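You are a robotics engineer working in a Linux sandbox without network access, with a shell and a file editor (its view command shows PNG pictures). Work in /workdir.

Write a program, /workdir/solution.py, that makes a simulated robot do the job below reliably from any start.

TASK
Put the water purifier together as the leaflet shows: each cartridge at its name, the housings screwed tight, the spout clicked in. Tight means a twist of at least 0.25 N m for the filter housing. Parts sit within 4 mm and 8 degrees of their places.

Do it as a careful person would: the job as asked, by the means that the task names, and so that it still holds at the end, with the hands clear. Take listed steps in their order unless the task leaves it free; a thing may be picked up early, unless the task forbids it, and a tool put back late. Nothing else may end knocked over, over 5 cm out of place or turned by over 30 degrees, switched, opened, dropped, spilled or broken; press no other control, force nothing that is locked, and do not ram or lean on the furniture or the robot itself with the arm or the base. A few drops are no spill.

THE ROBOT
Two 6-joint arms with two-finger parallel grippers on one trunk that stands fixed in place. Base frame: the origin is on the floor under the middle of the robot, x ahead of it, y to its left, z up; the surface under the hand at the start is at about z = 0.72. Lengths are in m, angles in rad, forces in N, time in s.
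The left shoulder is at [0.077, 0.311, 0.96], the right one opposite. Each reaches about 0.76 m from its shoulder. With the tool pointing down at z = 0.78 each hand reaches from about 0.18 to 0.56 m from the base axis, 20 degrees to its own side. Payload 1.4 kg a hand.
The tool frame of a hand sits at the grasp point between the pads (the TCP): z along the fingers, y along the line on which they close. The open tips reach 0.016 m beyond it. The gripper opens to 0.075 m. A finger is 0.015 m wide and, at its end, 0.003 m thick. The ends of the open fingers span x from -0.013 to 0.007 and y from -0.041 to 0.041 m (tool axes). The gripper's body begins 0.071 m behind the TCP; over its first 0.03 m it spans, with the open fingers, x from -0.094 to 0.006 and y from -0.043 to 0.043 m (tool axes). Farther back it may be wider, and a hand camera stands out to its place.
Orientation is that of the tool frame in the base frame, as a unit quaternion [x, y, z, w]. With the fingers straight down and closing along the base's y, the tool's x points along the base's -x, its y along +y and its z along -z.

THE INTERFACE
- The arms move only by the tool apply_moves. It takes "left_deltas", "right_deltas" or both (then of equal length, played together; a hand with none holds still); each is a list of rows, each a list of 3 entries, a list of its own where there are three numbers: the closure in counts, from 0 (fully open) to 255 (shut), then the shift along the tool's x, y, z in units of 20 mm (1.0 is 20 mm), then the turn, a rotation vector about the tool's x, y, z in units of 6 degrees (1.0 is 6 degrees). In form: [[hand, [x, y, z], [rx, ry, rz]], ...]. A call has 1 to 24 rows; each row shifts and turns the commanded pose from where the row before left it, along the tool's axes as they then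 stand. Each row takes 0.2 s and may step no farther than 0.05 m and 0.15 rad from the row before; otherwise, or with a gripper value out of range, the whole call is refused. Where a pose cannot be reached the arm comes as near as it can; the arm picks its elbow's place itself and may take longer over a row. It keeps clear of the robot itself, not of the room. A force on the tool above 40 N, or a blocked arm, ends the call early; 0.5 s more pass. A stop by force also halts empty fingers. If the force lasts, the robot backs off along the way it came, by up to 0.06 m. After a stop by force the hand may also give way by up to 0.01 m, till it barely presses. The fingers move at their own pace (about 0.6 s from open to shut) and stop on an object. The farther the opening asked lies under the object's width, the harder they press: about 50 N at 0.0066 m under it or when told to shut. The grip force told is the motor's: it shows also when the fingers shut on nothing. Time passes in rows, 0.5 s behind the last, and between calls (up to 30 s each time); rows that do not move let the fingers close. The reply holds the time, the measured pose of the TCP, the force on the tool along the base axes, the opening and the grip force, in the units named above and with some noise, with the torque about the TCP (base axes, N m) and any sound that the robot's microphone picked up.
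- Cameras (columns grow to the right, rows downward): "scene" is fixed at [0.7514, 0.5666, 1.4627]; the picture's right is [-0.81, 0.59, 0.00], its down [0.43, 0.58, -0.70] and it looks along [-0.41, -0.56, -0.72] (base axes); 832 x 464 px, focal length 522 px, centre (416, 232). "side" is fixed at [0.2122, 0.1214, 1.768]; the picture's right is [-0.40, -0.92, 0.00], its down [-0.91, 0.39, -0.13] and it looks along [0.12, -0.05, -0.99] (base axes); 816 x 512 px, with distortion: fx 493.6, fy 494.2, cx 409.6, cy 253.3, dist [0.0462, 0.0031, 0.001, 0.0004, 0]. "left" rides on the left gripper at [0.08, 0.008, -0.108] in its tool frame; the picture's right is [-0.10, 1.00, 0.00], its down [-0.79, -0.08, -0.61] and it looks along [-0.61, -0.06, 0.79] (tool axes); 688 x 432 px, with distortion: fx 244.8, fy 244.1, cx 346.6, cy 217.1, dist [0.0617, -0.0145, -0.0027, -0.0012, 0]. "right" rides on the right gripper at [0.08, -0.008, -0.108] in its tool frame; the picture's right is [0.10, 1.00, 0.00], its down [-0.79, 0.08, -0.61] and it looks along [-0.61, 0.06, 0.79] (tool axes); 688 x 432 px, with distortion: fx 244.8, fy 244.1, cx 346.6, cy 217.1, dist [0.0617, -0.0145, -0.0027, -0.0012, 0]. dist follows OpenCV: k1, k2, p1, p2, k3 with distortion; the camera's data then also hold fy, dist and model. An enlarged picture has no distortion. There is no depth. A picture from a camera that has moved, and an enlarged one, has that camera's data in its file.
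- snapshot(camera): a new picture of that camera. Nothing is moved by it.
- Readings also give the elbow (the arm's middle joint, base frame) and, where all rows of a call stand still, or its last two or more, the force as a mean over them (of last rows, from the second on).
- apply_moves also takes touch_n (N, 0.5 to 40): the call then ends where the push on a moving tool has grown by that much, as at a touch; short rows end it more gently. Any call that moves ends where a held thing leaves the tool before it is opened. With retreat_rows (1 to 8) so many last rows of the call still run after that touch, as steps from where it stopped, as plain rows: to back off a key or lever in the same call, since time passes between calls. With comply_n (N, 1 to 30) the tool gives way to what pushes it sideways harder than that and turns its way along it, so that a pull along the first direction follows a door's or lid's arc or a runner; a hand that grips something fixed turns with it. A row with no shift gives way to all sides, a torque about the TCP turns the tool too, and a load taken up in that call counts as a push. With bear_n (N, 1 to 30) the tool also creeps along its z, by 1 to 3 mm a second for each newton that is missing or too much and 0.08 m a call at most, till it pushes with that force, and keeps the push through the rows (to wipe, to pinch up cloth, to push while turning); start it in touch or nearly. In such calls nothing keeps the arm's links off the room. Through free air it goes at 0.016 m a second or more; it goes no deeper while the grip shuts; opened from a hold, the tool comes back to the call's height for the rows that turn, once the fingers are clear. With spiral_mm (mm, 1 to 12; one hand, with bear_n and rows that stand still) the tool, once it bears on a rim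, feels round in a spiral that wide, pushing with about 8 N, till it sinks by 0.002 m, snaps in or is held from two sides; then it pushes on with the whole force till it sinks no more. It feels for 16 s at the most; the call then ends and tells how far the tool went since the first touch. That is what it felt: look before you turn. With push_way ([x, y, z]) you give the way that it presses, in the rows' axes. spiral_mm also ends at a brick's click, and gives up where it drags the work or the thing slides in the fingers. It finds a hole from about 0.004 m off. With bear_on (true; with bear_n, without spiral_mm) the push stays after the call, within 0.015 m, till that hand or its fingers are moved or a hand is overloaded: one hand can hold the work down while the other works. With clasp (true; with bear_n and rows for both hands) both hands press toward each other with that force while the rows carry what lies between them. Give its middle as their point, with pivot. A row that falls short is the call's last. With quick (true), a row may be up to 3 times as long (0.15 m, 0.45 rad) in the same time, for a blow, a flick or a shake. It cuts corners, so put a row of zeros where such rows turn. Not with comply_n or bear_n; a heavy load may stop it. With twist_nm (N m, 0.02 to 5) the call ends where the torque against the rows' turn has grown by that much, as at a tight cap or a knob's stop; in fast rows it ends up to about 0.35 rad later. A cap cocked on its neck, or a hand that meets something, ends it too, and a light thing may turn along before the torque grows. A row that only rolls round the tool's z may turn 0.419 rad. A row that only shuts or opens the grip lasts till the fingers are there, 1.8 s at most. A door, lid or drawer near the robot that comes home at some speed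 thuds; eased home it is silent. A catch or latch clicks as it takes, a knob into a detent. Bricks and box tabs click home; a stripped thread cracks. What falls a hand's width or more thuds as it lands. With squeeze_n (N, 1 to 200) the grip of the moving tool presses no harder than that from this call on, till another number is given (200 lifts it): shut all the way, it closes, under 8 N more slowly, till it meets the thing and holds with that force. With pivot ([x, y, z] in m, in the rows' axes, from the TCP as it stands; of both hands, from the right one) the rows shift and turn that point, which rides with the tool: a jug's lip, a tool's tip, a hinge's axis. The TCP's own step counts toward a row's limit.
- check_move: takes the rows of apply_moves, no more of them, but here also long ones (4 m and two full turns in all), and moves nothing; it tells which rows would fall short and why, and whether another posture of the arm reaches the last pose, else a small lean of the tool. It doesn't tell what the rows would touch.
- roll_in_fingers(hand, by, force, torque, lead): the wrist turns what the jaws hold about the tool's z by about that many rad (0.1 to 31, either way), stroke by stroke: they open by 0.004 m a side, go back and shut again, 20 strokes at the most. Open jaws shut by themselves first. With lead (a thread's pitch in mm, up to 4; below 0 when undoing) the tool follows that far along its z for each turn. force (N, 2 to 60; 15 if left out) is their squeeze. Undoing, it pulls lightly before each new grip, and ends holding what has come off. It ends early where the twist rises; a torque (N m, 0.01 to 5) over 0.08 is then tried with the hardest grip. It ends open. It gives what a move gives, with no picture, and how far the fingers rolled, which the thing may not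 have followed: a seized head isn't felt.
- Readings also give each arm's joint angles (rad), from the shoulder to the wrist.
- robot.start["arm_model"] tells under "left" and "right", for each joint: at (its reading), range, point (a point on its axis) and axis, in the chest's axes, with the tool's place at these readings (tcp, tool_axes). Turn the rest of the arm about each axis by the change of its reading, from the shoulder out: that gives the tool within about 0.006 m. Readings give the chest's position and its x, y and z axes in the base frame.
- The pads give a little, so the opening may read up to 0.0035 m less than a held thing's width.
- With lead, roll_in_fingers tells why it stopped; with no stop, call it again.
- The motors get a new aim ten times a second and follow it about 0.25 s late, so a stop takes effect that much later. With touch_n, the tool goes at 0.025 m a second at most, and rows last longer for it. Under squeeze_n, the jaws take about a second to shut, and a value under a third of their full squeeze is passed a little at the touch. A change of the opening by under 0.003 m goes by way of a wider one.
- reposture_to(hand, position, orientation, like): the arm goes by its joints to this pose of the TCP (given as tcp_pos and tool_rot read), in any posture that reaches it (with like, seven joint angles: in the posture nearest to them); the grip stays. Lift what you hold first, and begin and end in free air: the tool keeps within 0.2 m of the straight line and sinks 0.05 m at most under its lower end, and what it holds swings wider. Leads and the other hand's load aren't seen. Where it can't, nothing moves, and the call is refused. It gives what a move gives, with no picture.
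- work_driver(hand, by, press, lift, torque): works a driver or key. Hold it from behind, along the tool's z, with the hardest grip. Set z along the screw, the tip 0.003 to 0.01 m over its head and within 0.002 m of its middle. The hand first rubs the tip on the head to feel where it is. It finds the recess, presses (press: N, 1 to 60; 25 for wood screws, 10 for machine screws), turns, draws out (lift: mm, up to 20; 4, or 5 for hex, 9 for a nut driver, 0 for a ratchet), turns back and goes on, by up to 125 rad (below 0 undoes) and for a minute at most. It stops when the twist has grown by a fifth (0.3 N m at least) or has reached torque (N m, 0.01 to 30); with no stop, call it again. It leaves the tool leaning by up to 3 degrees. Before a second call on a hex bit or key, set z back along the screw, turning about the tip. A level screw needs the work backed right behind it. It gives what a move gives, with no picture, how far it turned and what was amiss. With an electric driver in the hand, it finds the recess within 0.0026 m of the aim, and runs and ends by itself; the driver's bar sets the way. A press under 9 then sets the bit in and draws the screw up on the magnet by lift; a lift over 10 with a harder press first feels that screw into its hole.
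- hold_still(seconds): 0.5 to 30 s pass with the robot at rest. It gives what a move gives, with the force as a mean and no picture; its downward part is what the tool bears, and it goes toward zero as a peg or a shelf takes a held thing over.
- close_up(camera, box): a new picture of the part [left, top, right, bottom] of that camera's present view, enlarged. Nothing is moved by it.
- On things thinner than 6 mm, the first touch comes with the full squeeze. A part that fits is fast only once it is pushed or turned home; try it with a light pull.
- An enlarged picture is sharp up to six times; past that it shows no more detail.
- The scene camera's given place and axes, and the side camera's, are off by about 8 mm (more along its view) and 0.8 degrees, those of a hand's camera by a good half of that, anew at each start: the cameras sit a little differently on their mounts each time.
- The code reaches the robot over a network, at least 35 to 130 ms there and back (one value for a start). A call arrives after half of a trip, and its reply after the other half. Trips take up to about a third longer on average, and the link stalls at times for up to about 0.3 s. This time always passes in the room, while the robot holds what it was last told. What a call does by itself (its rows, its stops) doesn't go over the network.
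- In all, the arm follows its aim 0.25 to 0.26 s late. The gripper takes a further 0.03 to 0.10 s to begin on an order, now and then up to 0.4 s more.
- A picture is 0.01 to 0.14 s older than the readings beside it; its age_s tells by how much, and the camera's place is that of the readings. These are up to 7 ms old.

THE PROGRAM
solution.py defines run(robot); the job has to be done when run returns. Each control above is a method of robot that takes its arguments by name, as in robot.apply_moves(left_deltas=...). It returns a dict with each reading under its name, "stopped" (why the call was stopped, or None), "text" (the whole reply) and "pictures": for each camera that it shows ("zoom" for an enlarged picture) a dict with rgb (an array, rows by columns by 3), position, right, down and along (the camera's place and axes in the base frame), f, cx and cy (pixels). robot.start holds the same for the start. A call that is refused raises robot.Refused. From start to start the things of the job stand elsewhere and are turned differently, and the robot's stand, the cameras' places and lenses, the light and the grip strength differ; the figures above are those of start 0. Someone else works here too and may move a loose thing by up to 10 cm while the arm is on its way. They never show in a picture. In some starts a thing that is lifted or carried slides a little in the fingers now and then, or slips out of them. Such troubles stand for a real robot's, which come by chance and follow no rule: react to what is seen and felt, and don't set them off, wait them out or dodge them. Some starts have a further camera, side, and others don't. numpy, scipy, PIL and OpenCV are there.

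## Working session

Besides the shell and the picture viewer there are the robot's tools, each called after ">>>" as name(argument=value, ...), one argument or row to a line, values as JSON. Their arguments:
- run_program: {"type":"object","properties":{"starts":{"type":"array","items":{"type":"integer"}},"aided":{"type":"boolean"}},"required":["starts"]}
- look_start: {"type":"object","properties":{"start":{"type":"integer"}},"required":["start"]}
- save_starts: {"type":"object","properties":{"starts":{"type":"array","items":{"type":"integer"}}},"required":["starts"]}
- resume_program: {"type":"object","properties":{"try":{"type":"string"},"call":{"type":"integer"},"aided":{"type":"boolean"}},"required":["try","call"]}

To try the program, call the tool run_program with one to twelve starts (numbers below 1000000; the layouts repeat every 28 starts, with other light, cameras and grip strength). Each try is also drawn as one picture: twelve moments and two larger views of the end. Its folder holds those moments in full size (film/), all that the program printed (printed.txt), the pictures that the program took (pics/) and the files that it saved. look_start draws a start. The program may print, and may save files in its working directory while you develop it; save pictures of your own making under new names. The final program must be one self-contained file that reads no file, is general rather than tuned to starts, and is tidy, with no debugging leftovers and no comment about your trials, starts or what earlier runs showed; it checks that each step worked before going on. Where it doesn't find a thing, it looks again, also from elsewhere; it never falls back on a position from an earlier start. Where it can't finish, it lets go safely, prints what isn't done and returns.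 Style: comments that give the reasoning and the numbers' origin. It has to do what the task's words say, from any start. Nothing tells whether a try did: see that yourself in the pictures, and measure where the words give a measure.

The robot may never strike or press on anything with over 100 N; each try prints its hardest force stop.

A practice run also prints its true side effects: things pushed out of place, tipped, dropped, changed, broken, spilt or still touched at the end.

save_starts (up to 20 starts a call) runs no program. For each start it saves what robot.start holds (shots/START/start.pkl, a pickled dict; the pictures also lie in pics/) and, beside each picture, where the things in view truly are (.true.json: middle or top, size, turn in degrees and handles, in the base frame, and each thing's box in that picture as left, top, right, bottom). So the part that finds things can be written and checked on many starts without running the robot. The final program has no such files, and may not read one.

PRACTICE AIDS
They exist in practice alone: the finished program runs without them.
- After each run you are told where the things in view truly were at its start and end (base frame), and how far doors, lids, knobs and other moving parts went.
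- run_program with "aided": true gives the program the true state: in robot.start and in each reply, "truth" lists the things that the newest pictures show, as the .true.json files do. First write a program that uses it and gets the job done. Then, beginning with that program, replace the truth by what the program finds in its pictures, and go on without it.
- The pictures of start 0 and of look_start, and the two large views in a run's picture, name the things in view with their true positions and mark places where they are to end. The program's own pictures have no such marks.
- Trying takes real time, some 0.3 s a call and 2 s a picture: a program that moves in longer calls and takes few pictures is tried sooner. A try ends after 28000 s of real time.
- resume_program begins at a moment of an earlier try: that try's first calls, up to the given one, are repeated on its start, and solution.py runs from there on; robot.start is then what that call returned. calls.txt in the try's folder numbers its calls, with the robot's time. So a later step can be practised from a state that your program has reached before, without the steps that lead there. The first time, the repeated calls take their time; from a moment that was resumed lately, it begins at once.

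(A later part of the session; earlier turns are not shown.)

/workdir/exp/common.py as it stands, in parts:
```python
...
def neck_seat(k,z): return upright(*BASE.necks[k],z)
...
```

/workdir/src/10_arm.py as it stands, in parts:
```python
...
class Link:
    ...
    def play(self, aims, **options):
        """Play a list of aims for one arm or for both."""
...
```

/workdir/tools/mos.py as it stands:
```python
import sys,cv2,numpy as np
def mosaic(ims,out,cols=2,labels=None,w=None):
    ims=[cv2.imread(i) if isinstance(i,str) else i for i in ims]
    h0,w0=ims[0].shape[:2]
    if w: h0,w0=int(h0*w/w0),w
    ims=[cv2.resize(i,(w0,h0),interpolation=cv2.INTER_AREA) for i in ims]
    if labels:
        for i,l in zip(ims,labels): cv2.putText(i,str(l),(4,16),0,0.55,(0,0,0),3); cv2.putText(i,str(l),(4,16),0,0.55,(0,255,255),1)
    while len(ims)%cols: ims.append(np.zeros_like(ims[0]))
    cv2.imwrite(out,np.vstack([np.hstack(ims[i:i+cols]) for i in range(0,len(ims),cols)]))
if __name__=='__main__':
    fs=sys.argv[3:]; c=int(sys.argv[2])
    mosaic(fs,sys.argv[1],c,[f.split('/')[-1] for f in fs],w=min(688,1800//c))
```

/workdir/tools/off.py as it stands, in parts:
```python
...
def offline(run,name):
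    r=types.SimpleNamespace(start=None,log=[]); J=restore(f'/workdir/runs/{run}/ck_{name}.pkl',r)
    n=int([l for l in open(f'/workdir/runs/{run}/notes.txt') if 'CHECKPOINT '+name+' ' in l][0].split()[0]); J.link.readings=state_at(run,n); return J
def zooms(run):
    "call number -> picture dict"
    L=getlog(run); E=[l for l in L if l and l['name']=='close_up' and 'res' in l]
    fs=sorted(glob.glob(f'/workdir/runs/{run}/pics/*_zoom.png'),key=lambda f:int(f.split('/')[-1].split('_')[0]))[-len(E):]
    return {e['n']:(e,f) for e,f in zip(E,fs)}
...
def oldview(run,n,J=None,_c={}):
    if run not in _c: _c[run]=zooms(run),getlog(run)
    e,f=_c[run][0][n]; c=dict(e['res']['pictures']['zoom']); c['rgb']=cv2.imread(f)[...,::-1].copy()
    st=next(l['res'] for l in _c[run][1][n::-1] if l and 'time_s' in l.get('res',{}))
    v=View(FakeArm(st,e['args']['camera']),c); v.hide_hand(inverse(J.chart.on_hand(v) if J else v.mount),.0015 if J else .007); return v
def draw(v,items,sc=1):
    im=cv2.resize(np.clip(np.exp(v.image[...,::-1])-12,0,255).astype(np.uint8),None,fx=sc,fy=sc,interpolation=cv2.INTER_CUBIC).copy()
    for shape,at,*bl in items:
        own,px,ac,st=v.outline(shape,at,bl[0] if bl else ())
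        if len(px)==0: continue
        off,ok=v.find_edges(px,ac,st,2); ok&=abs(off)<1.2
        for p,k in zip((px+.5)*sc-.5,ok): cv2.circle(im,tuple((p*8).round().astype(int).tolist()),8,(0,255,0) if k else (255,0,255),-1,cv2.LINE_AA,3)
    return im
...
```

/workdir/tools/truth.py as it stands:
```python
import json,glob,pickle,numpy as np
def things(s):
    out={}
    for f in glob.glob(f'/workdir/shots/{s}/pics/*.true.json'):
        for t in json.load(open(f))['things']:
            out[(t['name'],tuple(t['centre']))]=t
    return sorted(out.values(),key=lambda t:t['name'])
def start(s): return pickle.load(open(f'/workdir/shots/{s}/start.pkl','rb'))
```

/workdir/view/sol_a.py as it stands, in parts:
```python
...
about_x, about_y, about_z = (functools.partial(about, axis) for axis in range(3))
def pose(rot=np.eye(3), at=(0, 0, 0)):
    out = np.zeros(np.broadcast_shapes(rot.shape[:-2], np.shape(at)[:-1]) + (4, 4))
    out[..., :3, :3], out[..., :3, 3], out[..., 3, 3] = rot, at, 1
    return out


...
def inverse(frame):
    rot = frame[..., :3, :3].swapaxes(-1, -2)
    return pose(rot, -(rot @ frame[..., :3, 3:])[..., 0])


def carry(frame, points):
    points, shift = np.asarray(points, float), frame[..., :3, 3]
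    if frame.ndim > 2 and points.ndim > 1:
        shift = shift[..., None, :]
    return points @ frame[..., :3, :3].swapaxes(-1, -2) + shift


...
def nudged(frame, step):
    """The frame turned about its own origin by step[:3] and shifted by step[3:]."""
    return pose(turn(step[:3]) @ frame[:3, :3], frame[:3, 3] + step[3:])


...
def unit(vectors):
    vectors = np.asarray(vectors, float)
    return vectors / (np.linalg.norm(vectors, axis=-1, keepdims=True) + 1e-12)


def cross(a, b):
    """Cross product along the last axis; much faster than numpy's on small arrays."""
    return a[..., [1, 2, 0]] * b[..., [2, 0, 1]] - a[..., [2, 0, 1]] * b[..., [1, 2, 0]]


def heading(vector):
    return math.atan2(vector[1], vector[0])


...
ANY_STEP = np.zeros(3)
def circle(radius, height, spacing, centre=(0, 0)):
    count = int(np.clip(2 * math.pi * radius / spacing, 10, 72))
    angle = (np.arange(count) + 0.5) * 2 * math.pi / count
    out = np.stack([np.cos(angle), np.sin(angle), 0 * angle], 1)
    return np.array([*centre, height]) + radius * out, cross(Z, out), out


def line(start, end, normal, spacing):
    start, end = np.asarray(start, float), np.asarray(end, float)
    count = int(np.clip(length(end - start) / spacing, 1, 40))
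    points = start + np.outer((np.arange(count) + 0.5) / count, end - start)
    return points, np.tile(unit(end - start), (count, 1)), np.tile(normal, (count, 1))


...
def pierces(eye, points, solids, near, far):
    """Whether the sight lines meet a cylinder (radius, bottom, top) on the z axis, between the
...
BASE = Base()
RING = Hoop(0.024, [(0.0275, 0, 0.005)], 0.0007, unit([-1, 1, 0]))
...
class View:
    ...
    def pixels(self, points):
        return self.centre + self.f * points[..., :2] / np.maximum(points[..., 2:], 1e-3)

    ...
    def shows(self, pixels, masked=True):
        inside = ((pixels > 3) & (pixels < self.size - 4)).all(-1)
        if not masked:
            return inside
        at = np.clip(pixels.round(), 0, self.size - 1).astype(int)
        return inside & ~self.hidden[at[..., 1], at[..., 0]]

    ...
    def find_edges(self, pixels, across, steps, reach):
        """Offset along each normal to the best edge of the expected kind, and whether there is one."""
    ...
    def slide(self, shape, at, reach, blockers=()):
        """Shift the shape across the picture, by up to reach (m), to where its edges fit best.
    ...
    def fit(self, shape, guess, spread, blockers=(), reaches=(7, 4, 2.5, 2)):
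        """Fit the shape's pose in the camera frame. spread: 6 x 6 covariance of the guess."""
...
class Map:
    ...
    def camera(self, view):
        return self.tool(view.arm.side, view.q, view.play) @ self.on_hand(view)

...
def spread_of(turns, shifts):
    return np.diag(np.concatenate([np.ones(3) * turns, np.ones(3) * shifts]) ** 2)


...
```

>>> run_program(
  starts=[0,6,7,8,10,11],
  aided=true,
)

```text
start 0: the program ran to its end; ended at 188 s after 152 calls; force stops 0; side effects: none; picture: runs/019_start0/film.png
truly, at the start (base frame, m): purifier base middle [0.357, -0.06, 0.745], turned 26.0 degrees; seal ring middle [0.363, 0.251, 0.738], turned -95.0 degrees; sediment cartridge middle [0.405, 0.445, 0.77], turned -48.0 degrees; end plug middle [0.236, 0.099, 0.733], turned -8.0 degrees; seal ring middle [0.453, 0.243, 0.738], turned -95.0 degrees; carbon cartridge middle [0.482, 0.387, 0.778], turned -22.0 degrees; end plug middle [0.568, 0.024, 0.733], turned -44.0 degrees; seal ring middle [0.542, 0.235, 0.738], turned -95.0 degrees; mineral cartridge middle [0.265, 0.344, 0.77], turned -43.0 degrees; end plug middle [0.477, 0.115, 0.733], turned -111.0 degrees; filter housing middle [0.33, -0.253, 0.794], turned -94.0 degrees; filter housing middle [0.435, -0.271, 0.794], turned -74.0 degrees; filter housing middle [0.592, -0.192, 0.786], turned -177.0 degrees; purifier spout middle [0.315, -0.342, 0.834], turned -94.0 degrees; housing board middle [0.417, -0.299, 0.736], turned -94.0 degrees; side rail middle [0.44, 0.611, 0.742], turned 0.0 degrees
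truly, at the end (base frame, m): purifier base middle [0.357, -0.06, 0.745], turned 26.0 degrees; seal ring middle [0.265, -0.096, 0.752], turned -147.0 degrees; sediment cartridge middle [0.405, 0.445, 0.77], turned -48.0 degrees; end plug middle [0.236, 0.099, 0.733], turned -8.0 degrees; seal ring middle [0.34, -0.059, 0.752], turned -129.0 degrees; carbon cartridge middle [0.482, 0.387, 0.778], turned -22.0 degrees; end plug middle [0.568, 0.024, 0.733], turned -44.0 degrees; seal ring middle [0.417, -0.023, 0.761], turned -142.0 degrees; mineral cartridge middle [0.265, 0.344, 0.77], turned -43.0 degrees; end plug middle [0.477, 0.115, 0.733], turned -111.0 degrees; filter housing middle [0.33, -0.253, 0.794], turned -94.0 degrees; filter housing middle [0.435, -0.271, 0.794], turned -74.0 degrees; filter housing middle [0.592, -0.192, 0.786], turned -177.0 degrees; purifier spout middle [0.315, -0.342, 0.834], turned -94.0 degrees; housing board middle [0.417, -0.299, 0.736], turned -94.0 degrees; cartridge board middle [0.458, 0.307, 0.731], turned -95.0 degrees

start 6: the program ran to its end; ended at 207 s after 155 calls; force stops 0; side effects: none; picture: runs/019_start6/film.png
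truly, at the start (base frame, m): purifier base middle [0.468, 0.067, 0.745], turned -90.0 degrees; seal ring middle [0.377, 0.275, 0.738], turned -89.0 degrees; sediment cartridge middle [0.452, 0.495, 0.77], turned 42.0 degrees; end plug middle [0.247, 0.293, 0.733], turned 101.0 degrees; seal ring middle [0.467, 0.277, 0.738], turned -89.0 degrees; carbon cartridge middle [0.548, 0.506, 0.77], turned 141.0 degrees; end plug middle [0.579, 0.157, 0.733], turned -110.0 degrees; seal ring middle [0.557, 0.279, 0.738], turned -89.0 degrees; mineral cartridge middle [0.269, 0.425, 0.77], turned -68.0 degrees; end plug middle [0.304, 0.516, 0.733], turned -122.0 degrees; filter housing middle [0.244, -0.18, 0.786], turned 117.0 degrees; filter housing middle [0.338, -0.118, 0.786], turned 17.0 degrees; filter housing middle [0.463, -0.28, 0.794], turned 176.0 degrees; purifier spout middle [0.38, -0.334, 0.834], turned -88.0 degrees; cartridge board middle [0.466, 0.341, 0.731], turned -89.0 degrees; housing board middle [0.477, -0.281, 0.736], turned -88.0 degrees
truly, at the end (base frame, m): purifier base middle [0.468, 0.067, 0.745], turned -91.0 degrees; seal ring middle [0.477, 0.165, 0.76], turned -104.0 degrees; sediment cartridge middle [0.452, 0.495, 0.77], turned 42.0 degrees; end plug middle [0.247, 0.293, 0.733], turned 101.0 degrees; seal ring middle [0.479, 0.078, 0.763], turned -126.0 degrees; carbon cartridge middle [0.548, 0.506, 0.77], turned 141.0 degrees; end plug middle [0.579, 0.157, 0.733], turned -110.0 degrees; seal ring middle [0.475, -0.002, 0.76], turned -120.0 degrees; mineral cartridge middle [0.269, 0.425, 0.77], turned -68.0 degrees; end plug middle [0.304, 0.516, 0.733], turned -122.0 degrees; filter housing middle [0.244, -0.18, 0.786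], turned 117.0 degrees; filter housing middle [0.338, -0.118, 0.786], turned 17.0 degrees; filter housing middle [0.463, -0.28, 0.794], turned 176.0 degrees; purifier spout middle [0.38, -0.334, 0.834], turned -88.0 degrees; water purifier leaflet middle [0.738, 0.095, 0.853], turned -90.0 degrees; housing board middle [0.477, -0.281, 0.736], turned -88.0 degrees

start 7: the program ran to its end; ended at 195 s after 151 calls; force stops 0; side effects: none; picture: runs/019_start7/film.png
truly, at the start (base frame, m): purifier base middle [0.405, -0.059, 0.745], turned -93.0 degrees; seal ring middle [0.287, 0.155, 0.738], turned -90.0 degrees; sediment cartridge middle [0.344, 0.377, 0.77], turned -95.0 degrees; end plug middle [0.251, -0.056, 0.733], turned -115.0 degrees; seal ring middle [0.375, 0.156, 0.738], turned -90.0 degrees; carbon cartridge middle [0.502, 0.309, 0.778], turned 40.0 degrees; end plug middle [0.208, 0.014, 0.732], turned 129.0 degrees; seal ring middle [0.465, 0.156, 0.738], turned -90.0 degrees; mineral cartridge middle [0.221, 0.074, 0.738], turned 82.0 degrees; end plug middle [0.383, 0.254, 0.741], turned 70.0 degrees; filter housing middle [0.269, -0.331, 0.794], turned -134.0 degrees; filter housing middle [0.392, -0.302, 0.794], turned 141.0 degrees; filter housing middle [0.5, -0.372, 0.794], turned 89.0 degrees; purifier spout middle [0.297, -0.447, 0.834], turned -84.0 degrees; cartridge board middle [0.375, 0.22, 0.731], turned -90.0 degrees; housing board middle [0.389, -0.387, 0.736], turned -84.0 degrees
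truly, at the end (base frame, m): purifier base middle [0.405, -0.059, 0.745], turned -93.0 degrees; seal ring middle [0.419, 0.039, 0.76], turned -107.0 degrees; sediment cartridge middle [0.344, 0.377, 0.77], turned -95.0 degrees; end plug middle [0.251, -0.056, 0.733], turned -115.0 degrees; seal ring middle [0.414, -0.045, 0.761], turned -104.0 degrees; carbon cartridge middle [0.502, 0.309, 0.778], turned 40.0 degrees; end plug middle [0.208, 0.014, 0.732], turned 129.0 degrees; seal ring middle [0.416, -0.12, 0.763], turned -72.0 degrees; mineral cartridge middle [0.221, 0.074, 0.738], turned 82.0 degrees; end plug middle [0.383, 0.254, 0.741], turned 70.0 degrees; filter housing middle [0.269, -0.331, 0.794], turned -134.0 degrees; filter housing middle [0.392, -0.302, 0.794], turned 141.0 degrees; filter housing middle [0.5, -0.372, 0.794], turned 89.0 degrees; purifier spout middle [0.297, -0.447, 0.834], turned -84.0 degrees; housing board middle [0.389, -0.387, 0.736], turned -84.0 degrees; water purifier leaflet middle [0.656, -0.012, 0.853], turned -84.0 degrees

start 8: the program ran to its end; ended at 189 s after 144 calls; force stops 0; side effects: none; picture: runs/019_start8/film.png
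truly, at the start (base frame, m): purifier base middle [0.405, 0.089, 0.745], turned -84.0 degrees; seal ring middle [0.321, 0.305, 0.738], turned -91.0 degrees; sediment cartridge middle [0.375, 0.503, 0.77], turned 87.0 degrees; end plug middle [0.283, 0.034, 0.733], turned -169.0 degrees; seal ring middle [0.411, 0.304, 0.738], turned -91.0 degrees; carbon cartridge middle [0.388, 0.404, 0.778], turned 56.0 degrees; end plug middle [0.59, 0.073, 0.733], turned 121.0 degrees; seal ring middle [0.501, 0.304, 0.738], turned -91.0 degrees; mineral cartridge middle [0.328, 0.409, 0.778], turned 8.0 degrees; end plug middle [0.483, 0.526, 0.733], turned -83.0 degrees; filter housing middle [0.342, -0.249, 0.794], turned -171.0 degrees; filter housing middle [0.484, -0.125, 0.747], turned 176.0 degrees; filter housing middle [0.546, -0.107, 0.747], turned -8.0 degrees; purifier spout middle [0.348, -0.322, 0.834], turned -95.0 degrees; cartridge board middle [0.411, 0.368, 0.731], turned -91.0 degrees; housing board middle [0.45, -0.281, 0.736], turned -95.0 degrees
truly, at the end (base frame, m): purifier base middle [0.405, 0.089, 0.745], turned -84.0 degrees; seal ring middle [0.405, 0.185, 0.762], turned -109.0 degrees; sediment cartridge middle [0.375, 0.503, 0.77], turned 87.0 degrees; end plug middle [0.283, 0.034, 0.733], turned -169.0 degrees; seal ring middle [0.416, 0.099, 0.763], turned -116.0 degrees; carbon cartridge middle [0.388, 0.404, 0.778], turned 56.0 degrees; end plug middle [0.59, 0.073, 0.733], turned 121.0 degrees; seal ring middle [0.42, 0.021, 0.752], turned -129.0 degrees; mineral cartridge middle [0.328, 0.409, 0.778], turned 8.0 degrees; end plug middle [0.483, 0.526, 0.733], turned -83.0 degrees; filter housing middle [0.342, -0.249, 0.794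], turned -171.0 degrees; filter housing middle [0.484, -0.125, 0.747], turned 176.0 degrees; filter housing middle [0.546, -0.107, 0.747], turned -8.0 degrees; purifier spout middle [0.348, -0.322, 0.834], turned -95.0 degrees; housing board middle [0.45, -0.281, 0.736], turned -95.0 degrees; water purifier leaflet middle [0.735, 0.106, 0.853], turned -93.0 degrees

start 10: the program ran to its end; ended at 189 s after 145 calls; force stops 0; side effects: none; picture: runs/019_start10/film.png
truly, at the start (base frame, m): purifier base middle [0.379, 0.083, 0.745], turned -34.0 degrees; seal ring middle [0.335, 0.306, 0.738], turned -90.0 degrees; sediment cartridge middle [0.451, 0.455, 0.778], turned -132.0 degrees; end plug middle [0.568, 0.381, 0.733], turned -98.0 degrees; seal ring middle [0.425, 0.306, 0.738], turned -90.0 degrees; carbon cartridge middle [0.513, 0.514, 0.77], turned 88.0 degrees; end plug middle [0.237, 0.25, 0.733], turned 53.0 degrees; seal ring middle [0.515, 0.306, 0.738], turned -90.0 degrees; mineral cartridge middle [0.221, 0.421, 0.737], turned 85.0 degrees; end plug middle [0.605, 0.319, 0.733], turned -3.0 degrees; filter housing middle [0.276, -0.076, 0.746], turned -179.0 degrees; filter housing middle [0.414, -0.292, 0.794], turned 18.0 degrees; filter housing middle [0.57, -0.13, 0.746], turned -5.0 degrees; purifier spout middle [0.273, -0.305, 0.834], turned -102.0 degrees; housing board middle [0.379, -0.275, 0.736], turned -101.0 degrees; tea packet middle [0.43, -0.54, 0.731], turned -82.0 degrees
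truly, at the end (base frame, m): purifier base middle [0.379, 0.083, 0.745], turned -34.0 degrees; seal ring middle [0.303, 0.143, 0.761], turned -127.0 degrees; sediment cartridge middle [0.451, 0.455, 0.778], turned -132.0 degrees; end plug middle [0.568, 0.381, 0.733], turned -98.0 degrees; seal ring middle [0.372, 0.097, 0.761], turned -129.0 degrees; carbon cartridge middle [0.513, 0.514, 0.77], turned 88.0 degrees; end plug middle [0.237, 0.25, 0.733], turned 53.0 degrees; seal ring middle [0.441, 0.052, 0.752], turned -124.0 degrees; mineral cartridge middle [0.221, 0.421, 0.737], turned 85.0 degrees; end plug middle [0.605, 0.319, 0.733], turned -3.0 degrees; filter housing middle [0.276, -0.076, 0.746], turned -179.0 degrees; filter housing middle [0.414, -0.292, 0.794], turned 18.0 degrees; filter housing middle [0.57, -0.13, 0.746], turned -5.0 degrees; purifier spout middle [0.273, -0.305, 0.834], turned -102.0 degrees; water purifier leaflet middle [0.694, -0.04, 0.853], turned -94.0 degrees; cartridge board middle [0.425, 0.37, 0.731], turned -90.0 degrees

start 11: the program ran to its end; ended at 173 s after 132 calls; force stops 0; side effects: none; picture: runs/019_start11/film.png
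truly, at the start (base frame, m): purifier base middle [0.417, -0.14, 0.745], turned -103.0 degrees; seal ring middle [0.273, 0.086, 0.738], turned -87.0 degrees; sediment cartridge middle [0.54, 0.324, 0.77], turned 155.0 degrees; end plug middle [0.266, -0.121, 0.733], turned -67.0 degrees; seal ring middle [0.363, 0.091, 0.738], turned -87.0 degrees; carbon cartridge middle [0.59, 0.189, 0.77], turned 169.0 degrees; end plug middle [0.199, -0.031, 0.733], turned -62.0 degrees; seal ring middle [0.453, 0.095, 0.738], turned -87.0 degrees; mineral cartridge middle [0.31, 0.3, 0.77], turned -85.0 degrees; end plug middle [0.211, 0.112, 0.733], turned -1.0 degrees; filter housing middle [0.216, -0.289, 0.786], turned -97.0 degrees; filter housing middle [0.371, -0.383, 0.794], turned -26.0 degrees; filter housing middle [0.396, -0.477, 0.794], turned 39.0 degrees; purifier spout middle [0.273, -0.496, 0.834], turned -92.0 degrees; housing board middle [0.373, -0.449, 0.736], turned -92.0 degrees; cartridge board middle [0.36, 0.155, 0.731], turned -87.0 degrees
truly, at the end (base frame, m): purifier base middle [0.417, -0.14, 0.745], turned -103.0 degrees; seal ring middle [0.445, -0.047, 0.752], turned -125.0 degrees; sediment cartridge middle [0.54, 0.324, 0.77], turned 155.0 degrees; end plug middle [0.266, -0.121, 0.733], turned -67.0 degrees; seal ring middle [0.428, -0.128, 0.76], turned -106.0 degrees; carbon cartridge middle [0.59, 0.189, 0.77], turned 169.0 degrees; end plug middle [0.199, -0.031, 0.733], turned -62.0 degrees; seal ring middle [0.41, -0.21, 0.761], turned -131.0 degrees; mineral cartridge middle [0.31, 0.3, 0.77], turned -85.0 degrees; end plug middle [0.211, 0.112, 0.733], turned -1.0 degrees; filter housing middle [0.216, -0.289, 0.786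], turned -97.0 degrees; filter housing middle [0.371, -0.383, 0.794], turned -26.0 degrees; filter housing middle [0.396, -0.477, 0.794], turned 39.0 degrees; purifier spout middle [0.273, -0.496, 0.834], turned -92.0 degrees; housing board middle [0.373, -0.449, 0.736], turned -92.0 degrees; water purifier leaflet middle [0.64, -0.083, 0.853], turned -84.0 degrees
```

```bash
cd /workdir; grep -hE "DROP|plan|wall" runs/019_*/notes.txt | uniq; echo; grep -E "ALIGN|settle|DROP" runs/019_start6/notes.txt; for s in 6 7; do for n in $(grep DROP runs/019_start$s/notes.txt | head -2| cut -d' ' -f1); do printf "runs/019_start$s/fit_%04d.jpg runs/019_start$s/fit_%04d.jpg " $((n-2)) $n; done; done > view/l.txt; python3 tools/mos.py view/m.png 2 $(cut -d' ' -f1-6 view/l.txt)
```

```text
17 plan seal ring 0.5421 left 20
71 DROP 0 [0.2 0.1 2.2] -> [-0.01  -0.001  0.002] [ 0. -0.]
72 plan seal ring 0.5241 left 20
111 DROP 1 [0.2 0.5 3.3] -> [-1.9 -0.7  0.4] [-0. -0.]
112 plan seal ring 0.5509 left 20
151 DROP 2 [-0.1 -1.2  3.2] -> [0. 0. 0.] [ 0. -0.]
152 wall 289 robot 254
17 plan seal ring 0.5568 left 10
60 DROP 0 [-0.2  1.1  2.5] -> [-0.3  0.5  9.1] [-12.8  12.3]
61 plan seal ring 0.5302 left 20
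112 DROP 1 [-0.1  0.3  3.1] -> [-0.002 -0.002  0.001] [ 0. -0.]
113 plan seal ring 0.5348 left 20
144 DROP 2 [0.1 0.  2.1] -> [-0.016  0.061 -0.014] [-0. -0.]
145 wall 296 robot 262
17 plan seal ring 0.4939 right 20
61 DROP 0 [0.1 0.1 1.7] -> [1.6 1.  0.9] [-0.47   0.278]
62 plan seal ring 0.5133 right 20
82 DROP 1 [-0.   0.2  3.5] -> [0. 0. 0.] [0. 0.]
83 plan seal ring 0.5835 right 20
131 DROP 2 [-0.1  0.1  2.8] -> [-0.019  0.011  0.008] [0. 0.]
132 wall 284 robot 247
17 plan seal ring 0.5338 left 20
39 DROP 0 [0.2 0.1 1.8] -> [0.034 0.023 0.01 ] [-0. -0.]
40 plan seal ring 0.5242 left 20
93 DROP 1 [0.5 0.2 3.4] -> [0. 0. 0.] [-0. -0.]
94 plan seal ring 0.5532 left 20
154 DROP 2 [0.1 0.4 2.8] -> [ 0.532 -0.44   0.004] [-0. -0.]
155 wall 305 robot 273
17 plan seal ring 0.5244 right 20
66 DROP 0 [0.1 0.  2.2] -> [ 0.8 -0.2 11. ] [-10.6  -0.8]
67 plan seal ring 0.5995 right 20
96 DROP 1 [-0.1  0.   3.3] -> [-2.6  0.5 10.3] [-14.4   1.2]
97 plan seal ring 1.297 right 40
150 DROP 2 [-1.7  0.5  2.7] -> [0. 0. 0.] [-0. -0.]
151 wall 307 robot 273
17 plan seal ring 0.5546 left 10
71 DROP 0 [-0.3  0.5  2.5] -> [0. 0. 0.] [0. 0.]
72 plan seal ring 0.5347 left 20
117 DROP 1 [-0.3  0.9  3.5] -> [0. 0. 0.] [0. 0.]
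118 plan seal ring 0.5318 left 20
143 DROP 2 [ 0.127 -0.161  0.882] -> [-0.4  0.4 -2.7] [-2.  -2.1]
144 wall 271 robot 244

21 settle [ 1.  -0.1 -0.4] -> [ 1.  -0.1 -0.4] [-0.027 -0.046  0.028] 0
34 settle [-1.3  0.7 -1.1] -> [ 0.076  0.348 -0.088] [-0.59  -0.027  0.027] 8
35 ALIGN [0.2 0.4 1.7] tilt [ 0.415 -0.354]
36 settle [-0.268 -0.36  -0.782] -> [-0.054  0.052 -0.687] [-0.351 -0.362  0.051] 1
37 ALIGN [0.2 0.1 1.8] tilt [ 0.602 -0.17 ]
39 DROP 0 [0.2 0.1 1.8] -> [0.034 0.023 0.01 ] [-0. -0.]
45 settle [0.811 0.354 0.317] -> [ 0.19  -0.409  0.84 ] [-0.356  0.074 -0.173] 1
50 settle [-0.1  0.1  1. ] -> [-0.1  0.1  1. ] [ 0.064 -0.164 -0.   ] 0
51 ALIGN [ 4.9 -2.3  5.8] tilt [0.778 0.51 ]
60 settle [-3.6  3.7 -0.3] -> [-3.1  4.6 -0. ] [0.866 0.667 0.14 ] 8
61 ALIGN [ 4.5 -2.3  1. ] tilt [-1.6  0. ]
70 settle [-3.   3.3 -4.6] -> [-2.5  4.  -0.8] [0.559 0.469 0.259] 8
71 ALIGN [ 5.2 -1.   2.1] tilt [-0.6    0.482]
80 settle [-4.1  3.3 -1.3] -> [-2.9  5.4 -2.2] [0.693 0.81  0.285] 8
81 ALIGN [ 3.1 -2.  -0.9] tilt [-1.4 -0.1]
90 settle [-2.4  1.6 -5.6] -> [ 1.   0.1 -0.2] [-0.487 -0.098 -0.068] 8
91 ALIGN [0.5 0.2 3.4] tilt [ 0.286 -0.216]
93 DROP 1 [0.5 0.2 3.4] -> [0. 0. 0.] [-0. -0.]
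99 settle [ 3.3 -0.3  1.2] -> [-0.2 -0.2  1.2] [0.165 0.147 0.022] 1
112 settle [-0.3  1.3 -1.4] -> [-0.484  0.228 -0.136] [ 0.15  -0.408  0.052] 8
113 ALIGN [-2.9  2.3 -0.2] tilt [-0.1  1.1]
122 settle [ 2.1 -0.2 -1.9] -> [0.129 0.065 0.809] [ 0.025 -0.213  0.075] 8
123 ALIGN [ 8.6 -2.2  7.6] tilt [ 0.574 -0.226]
132 settle [-1.   0.9  0.8] -> [0.7 0.1 1.7] [-0.155 -0.061 -0.091] 8
133 ALIGN [-4.1  1.8  2.1] tilt [0.043 0.412]
142 settle [ 1.3 -1.1  0.4] -> [-0.484  0.04  -0.509] [ 0.334 -0.502  0.115] 8
143 ALIGN [-3.3  0.3  0.4] tilt [0.098 0.412]
151 settle [ 2.7 -2.  -2.1] -> [ 0.028 -0.386  0.426] [ 0.295  0.043 -0.022] 8
152 ALIGN [0.1 0.4 2.8] tilt [-0.23   0.296]
154 DROP 2 [0.1 0.4 2.8] -> [ 0.532 -0.44   0.004] [-0. -0.]
```

View /workdir/view/m.png

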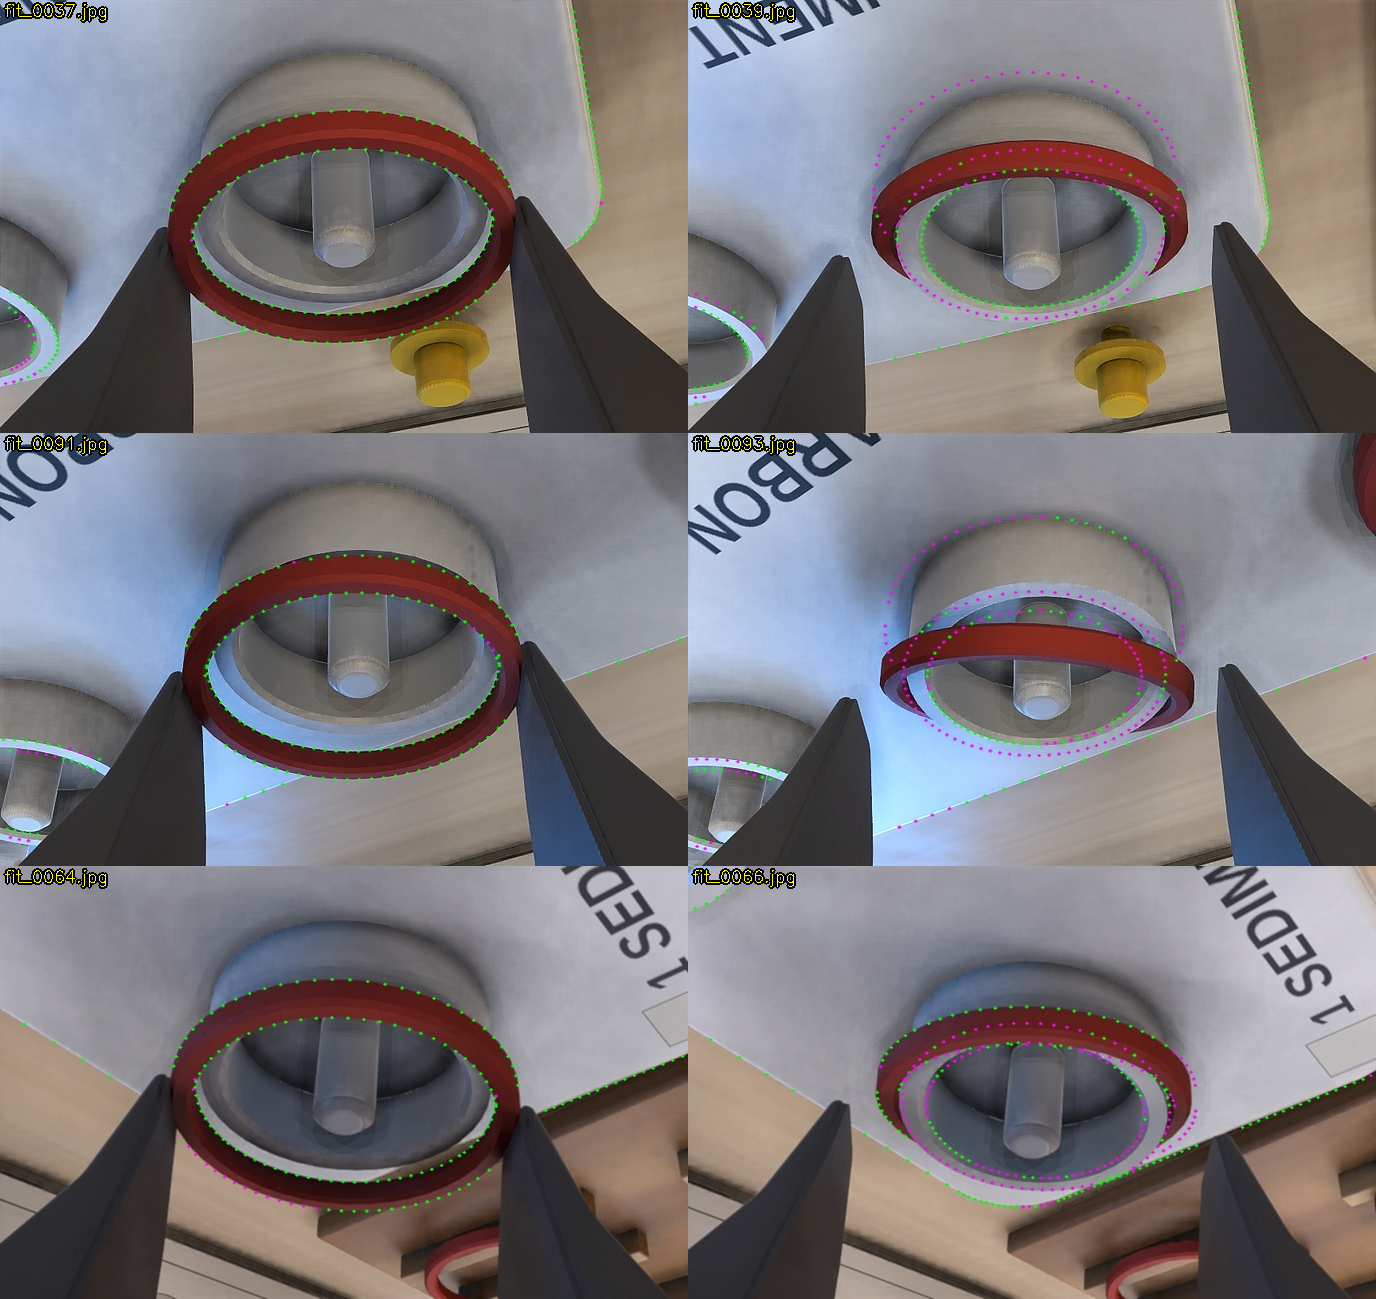

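```bash
cd /workdir && cat > view/a.py <<'E'
exec(open('/workdir/tools/off.py').read())
fs=[]
for run,n in (('019_start0',71),('019_start0',111),('019_start8',143),('019_start10',150),('019_start11',None)):
    ns=[int(l.split()[0]) for l in open(f'runs/{run}/notes.txt') if 'DROP' in l]; print(run,ns)
E
python3 view/a.py; python3 - <<'E'
import sys; sys.path.insert(0,'/workdir/tools')
exec(open('/workdir/tools/off.py').read())
import subprocess
fs=[]
for run,k in (('019_start0',0),('019_start0',1),('019_start8',2),('019_start10',2),('019_start11',0),('019_start11',1)):
    ns=[int(l.split()[0]) for l in open(f'runs/{run}/notes.txt') if 'DROP' in l]; fs.append(zooms(run)[ns[k]][1])
subprocess.run(['python3','tools/mos.py','view/m.png','2']+fs)
E
```

```text
019_start0 [71, 111, 151]
019_start0 [71, 111, 151]
019_start8 [71, 117, 143]
019_start10 [60, 112, 144]
019_start11 [61, 82, 131]
```

View /workdir/view/m.png

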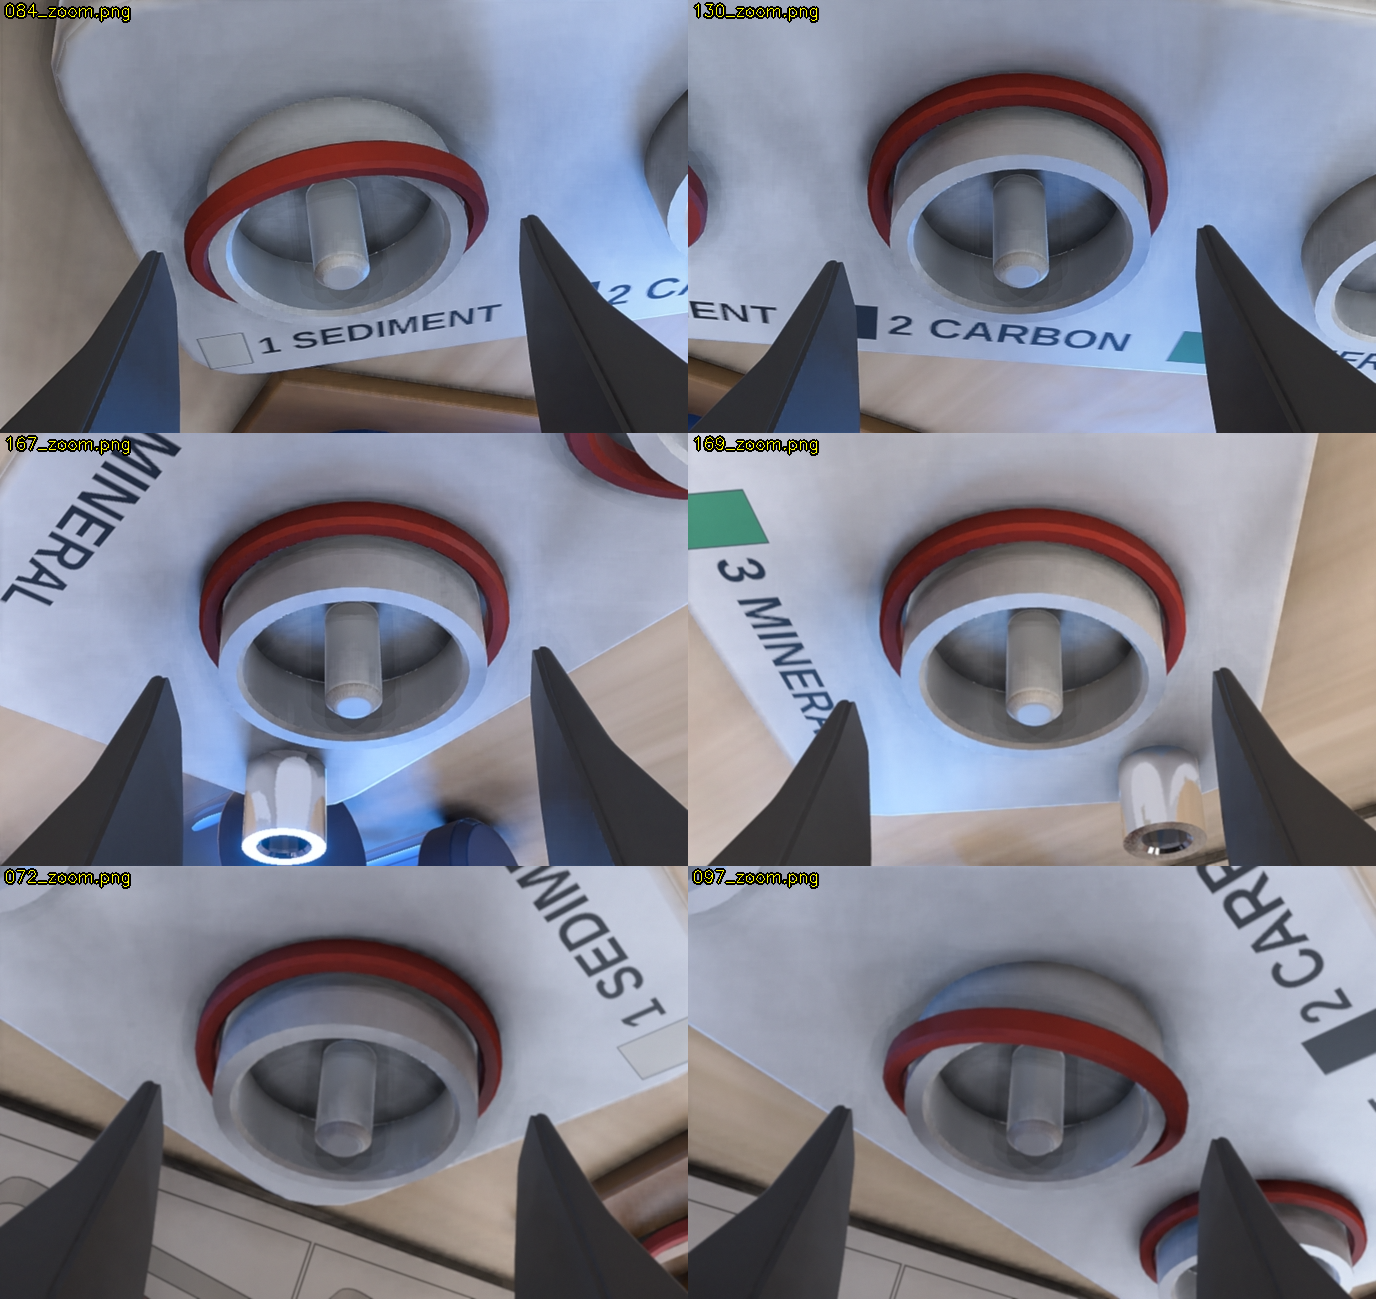

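```bash
cd /workdir && export OMP_NUM_THREADS=1 && cat > view/neck.py <<'E'
exec(open('/workdir/tools/off.py').read())
from scipy.optimize import least_squares
S=[('019_start0',111),('019_start8',143),('019_start10',144),('019_start11',61)]
# params mm
names='Rn Rb H Rp Hp Cp Zf Ro Ri T Co Ci'.split(); p0=np.array([23.55,19.3,13.1,5,20,1.5,0,27.5,24,5,.8,.8])
def circ(r,z,n=90):
    a=(np.arange(n)+.5)*2*np.pi/n; o=np.stack([np.cos(a),np.sin(a),0*a],1); return o*r+Z*z,cross(Z,o),o
def neck_edges(p,eye):
    Rn,Rb,H,Rp,Hp,Cp,Zf=p[:7]*1e-3; E=[]
    E.append(circ(Rn,H)); E.append(circ(Rb,H)); E.append(circ(Rb,Zf)); E.append(circ(Rp-Cp,Hp,20))
    aw=np.hypot(*eye[:2])
    for r,a,b in((Rn,.006,.012),(Rp,.004,.016)):
        for w in(-1,1):
            o=about_z(heading(eye)+w*math.acos(r/aw))[:,0]; E.append(line(o*r+Z*a,o*r+Z*b,o,.001))
    return E
def ring_edges(p,eye):
    Ro,Ri,T,Co,Ci=p[7:]*1e-3; E=[]
    # octagonal section: choose the silhouette vertex per azimuth
    V=np.array([[Ro,Co],[Ro,T-Co],[Ro-Co,T],[Ri+Ci,T],[Ri,T-Ci],[Ri,Ci],[Ri+Ci,0],[Ro-Co,0]])
    _,tg,o=circ(1,0)
    sight=eye-(o*.026+Z*.0025); sr=(sight*o).sum(1); sz=sight[:,2]
    for w in(1,-1):
        n2=unit(np.stack([sz,-sr],1))*w; k=(n2@V.T).argmax(1)
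        E.append((o*V[k,:1]+Z*V[k,1:],tg,o*n2[:,:1]+Z*n2[:,1:]))
    return E
def hollow(eye,pts,R,r,a,b):
    hit=pierces(eye,pts,[(R,a,b)],0,.997); ray=pts-eye
    ins=[np.hypot(*(eye+ray*np.minimum((z-eye[2])/ray[:,2],.997)[:,None])[:,:2].T)<r for z in(a,b)]
    return hit&~(ins[0]&ins[1])
if __name__=='__main__':
  D=[]
  for run,n in S:
    J=offline(run,'rings'); v=oldview(run,n,J)
    k=[int(l.split()[2]) for l in open(f'runs/{run}/notes.txt') if l.startswith('%d DROP'%n)][0]
    J.chart.play[v.arm.side]*=0
    at=inverse(J.chart.camera(v))@J.base.mark.pose; at=v.slide(BASE,at,.006)[0]
    at=v.fit(BASE,at,spread_of(.01,.003),reaches=(14,9,7,5,3)).pose@neck_seat(k,.03)
    D.append([v,at,np.zeros(2)])
  p=p0.copy()
  for it,reach in enumerate((8,6,4,3,3)):
    obs=[]
    for v,at,d in D:
        eye=inverse(at)[:3,3]; o=[]
        for kind,E,dd in(('n',neck_edges(p,eye),np.zeros(3)),('r',ring_edges(p,eye),np.append(d,0))):
            P,T,N=[np.vstack(x) for x in zip(*E)]; P=P+dd
            px=v.pixels(carry(at,P)); al=unit(v.pixels(carry(at,P+1e-4*T))-px); ac=np.stack([al[:,1],-al[:,0]],1); ac*=np.sign((ac*(v.pixels(carry(at,P+1e-4*N))-px)).sum(1))[:,None]
            keep=v.shows(px)
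            if kind=='r': keep&=~pierces(eye,P,[(.0242,0,.0137),(.0055,0,.021)],0,1)
            else:
                keep&=~hollow(eye,P,p[0]*1e-3-.0002,p[1]*1e-3+.0002,0,p[2]*1e-3-.0002)
                keep&=~(pierces(eye,P,[(.0058,0,.021)],0,1)&(np.hypot(*P[:,:2].T)>.01))
            st=np.tile(RING.outline if kind=='r' else ANY_STEP,(len(P),1)); off,ok=v.find_edges(px,ac,st,reach)
            o.append((keep&ok,px+off[:,None]*ac,ac))
        obs.append(o)
    def res(x,full=False):
        q=x[:12]; R=[]
        for i,((v,at,d),o) in enumerate(zip(D,obs)):
            y=x[12+8*i:20+8*i]; a=nudged(at,y[:6]*1e-3); eye=inverse(at)[:3,3]
            for E,dd,(ok,tg,ac) in zip((neck_edges(q,eye),ring_edges(q,eye)),(np.zeros(3),np.append(d+y[6:]*1e-3,0)),o):
                P=np.vstack([e[0] for e in E])+dd; R.append(((v.pixels(carry(a,P))-tg)*ac).sum(1)[ok])
            R.append((d*1e3+y[6:])/.5); R.append(y[:3]/5)
        R.append((q-p0)/np.array([1,1,1,1,3,1,3,.01,1,.01,1,1]))
        return np.concatenate(R)
    r=least_squares(res,np.concatenate([p,np.zeros(8*len(D))]),loss='cauchy',f_scale=.7,diff_step=None,x_scale=1.0,max_nfev=12)
    p=r.x[:12]
    for i,x in enumerate(D): y=r.x[12+8*i:20+8*i]; x[1]=nudged(x[1],y[:6]*1e-3); x[2]=x[2]+y[6:]*1e-3
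    print(dict(zip(names,p.round(2).tolist())),np.median(abs(r.fun)).round(2),[(x[2]*1e3).round(2) for x in D])
  ims=[]
  for i,((v,at,d),o) in enumerate(zip(D,obs)):
    im=draw(v,[],2); eye=inverse(at)[:3,3]
    for E,dd,(ok,tg,ac) in zip((neck_edges(p,eye),ring_edges(p,eye)),(np.zeros(3),np.append(d,0)),o):
        px=v.pixels(carry(at,np.vstack([e[0] for e in E])+dd)); e=abs(((px-tg)*ac).sum(1))
        for u,b in zip(px[ok],e[ok]): cv2.circle(im,tuple(((u+.5)*2-.5).round().astype(int).tolist()),2,(0,255,0) if b<.8 else (255,0,255),-1)
    cv2.imwrite(f'view/n{i}.png',im[80:700,340:1030])
E
python3 view/neck.py && python3 tools/mos.py view/m.png 2 view/n[0-3].png
```

```text
{'Rn': 23.64, 'Rb': 19.38, 'H': 13.35, 'Rp': 5.07, 'Hp': 20.58, 'Cp': 1.85, 'Zf': 1.34, 'Ro': 27.83, 'Ri': 24.0, 'T': 5.0, 'Co': 0.76, 'Ci': 0.8} 0.38 [array([-0.28,  0.33]), array([-0.76, -0.09]), array([-0.67,  0.01]), array([ 0.43, -0.34])]
{'Rn': 23.6, 'Rb': 19.34, 'H': 13.63, 'Rp': 5.06, 'Hp': 20.85, 'Cp': 1.87, 'Zf': 1.65, 'Ro': 27.86, 'Ri': 24.4, 'T': 5.22, 'Co': 0.9, 'Ci': 0.76} 0.29 [array([-0.24,  0.09]), array([-0.58,  0.06]), array([-0.44, -0.03]), array([ 0.3 , -0.18])]
{'Rn': 23.63, 'Rb': 19.32, 'H': 13.67, 'Rp': 5.04, 'Hp': 20.9, 'Cp': 1.84, 'Zf': 1.68, 'Ro': 27.86, 'Ri': 24.35, 'T': 5.0, 'Co': 0.82, 'Ci': 0.69} 0.27 [array([-0.24, -0.08]), array([-0.43,  0.18]), array([-0.27, -0.05]), array([ 0.18, -0.05])]
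{'Rn': 23.33, 'Rb': 19.08, 'H': 13.52, 'Rp': 4.98, 'Hp': 20.67, 'Cp': 1.83, 'Zf': 1.7, 'Ro': 27.49, 'Ri': 24.04, 'T': 5.0, 'Co': 0.81, 'Ci': 0.72} 0.22 [array([-0.21, -0.09]), array([-0.42,  0.2 ]), array([-0.26, -0.05]), array([ 0.19, -0.05])]
{'Rn': 23.32, 'Rb': 19.06, 'H': 13.56, 'Rp': 4.98, 'Hp': 20.7, 'Cp': 1.82, 'Zf': 1.74, 'Ro': 27.5, 'Ri': 24.03, 'T': 5.0, 'Co': 0.84, 'Ci': 0.73} 0.23 [array([-0.2 , -0.11]), array([-0.38,  0.23]), array([-0.21, -0.06]), array([ 0.15, -0.01])]
```

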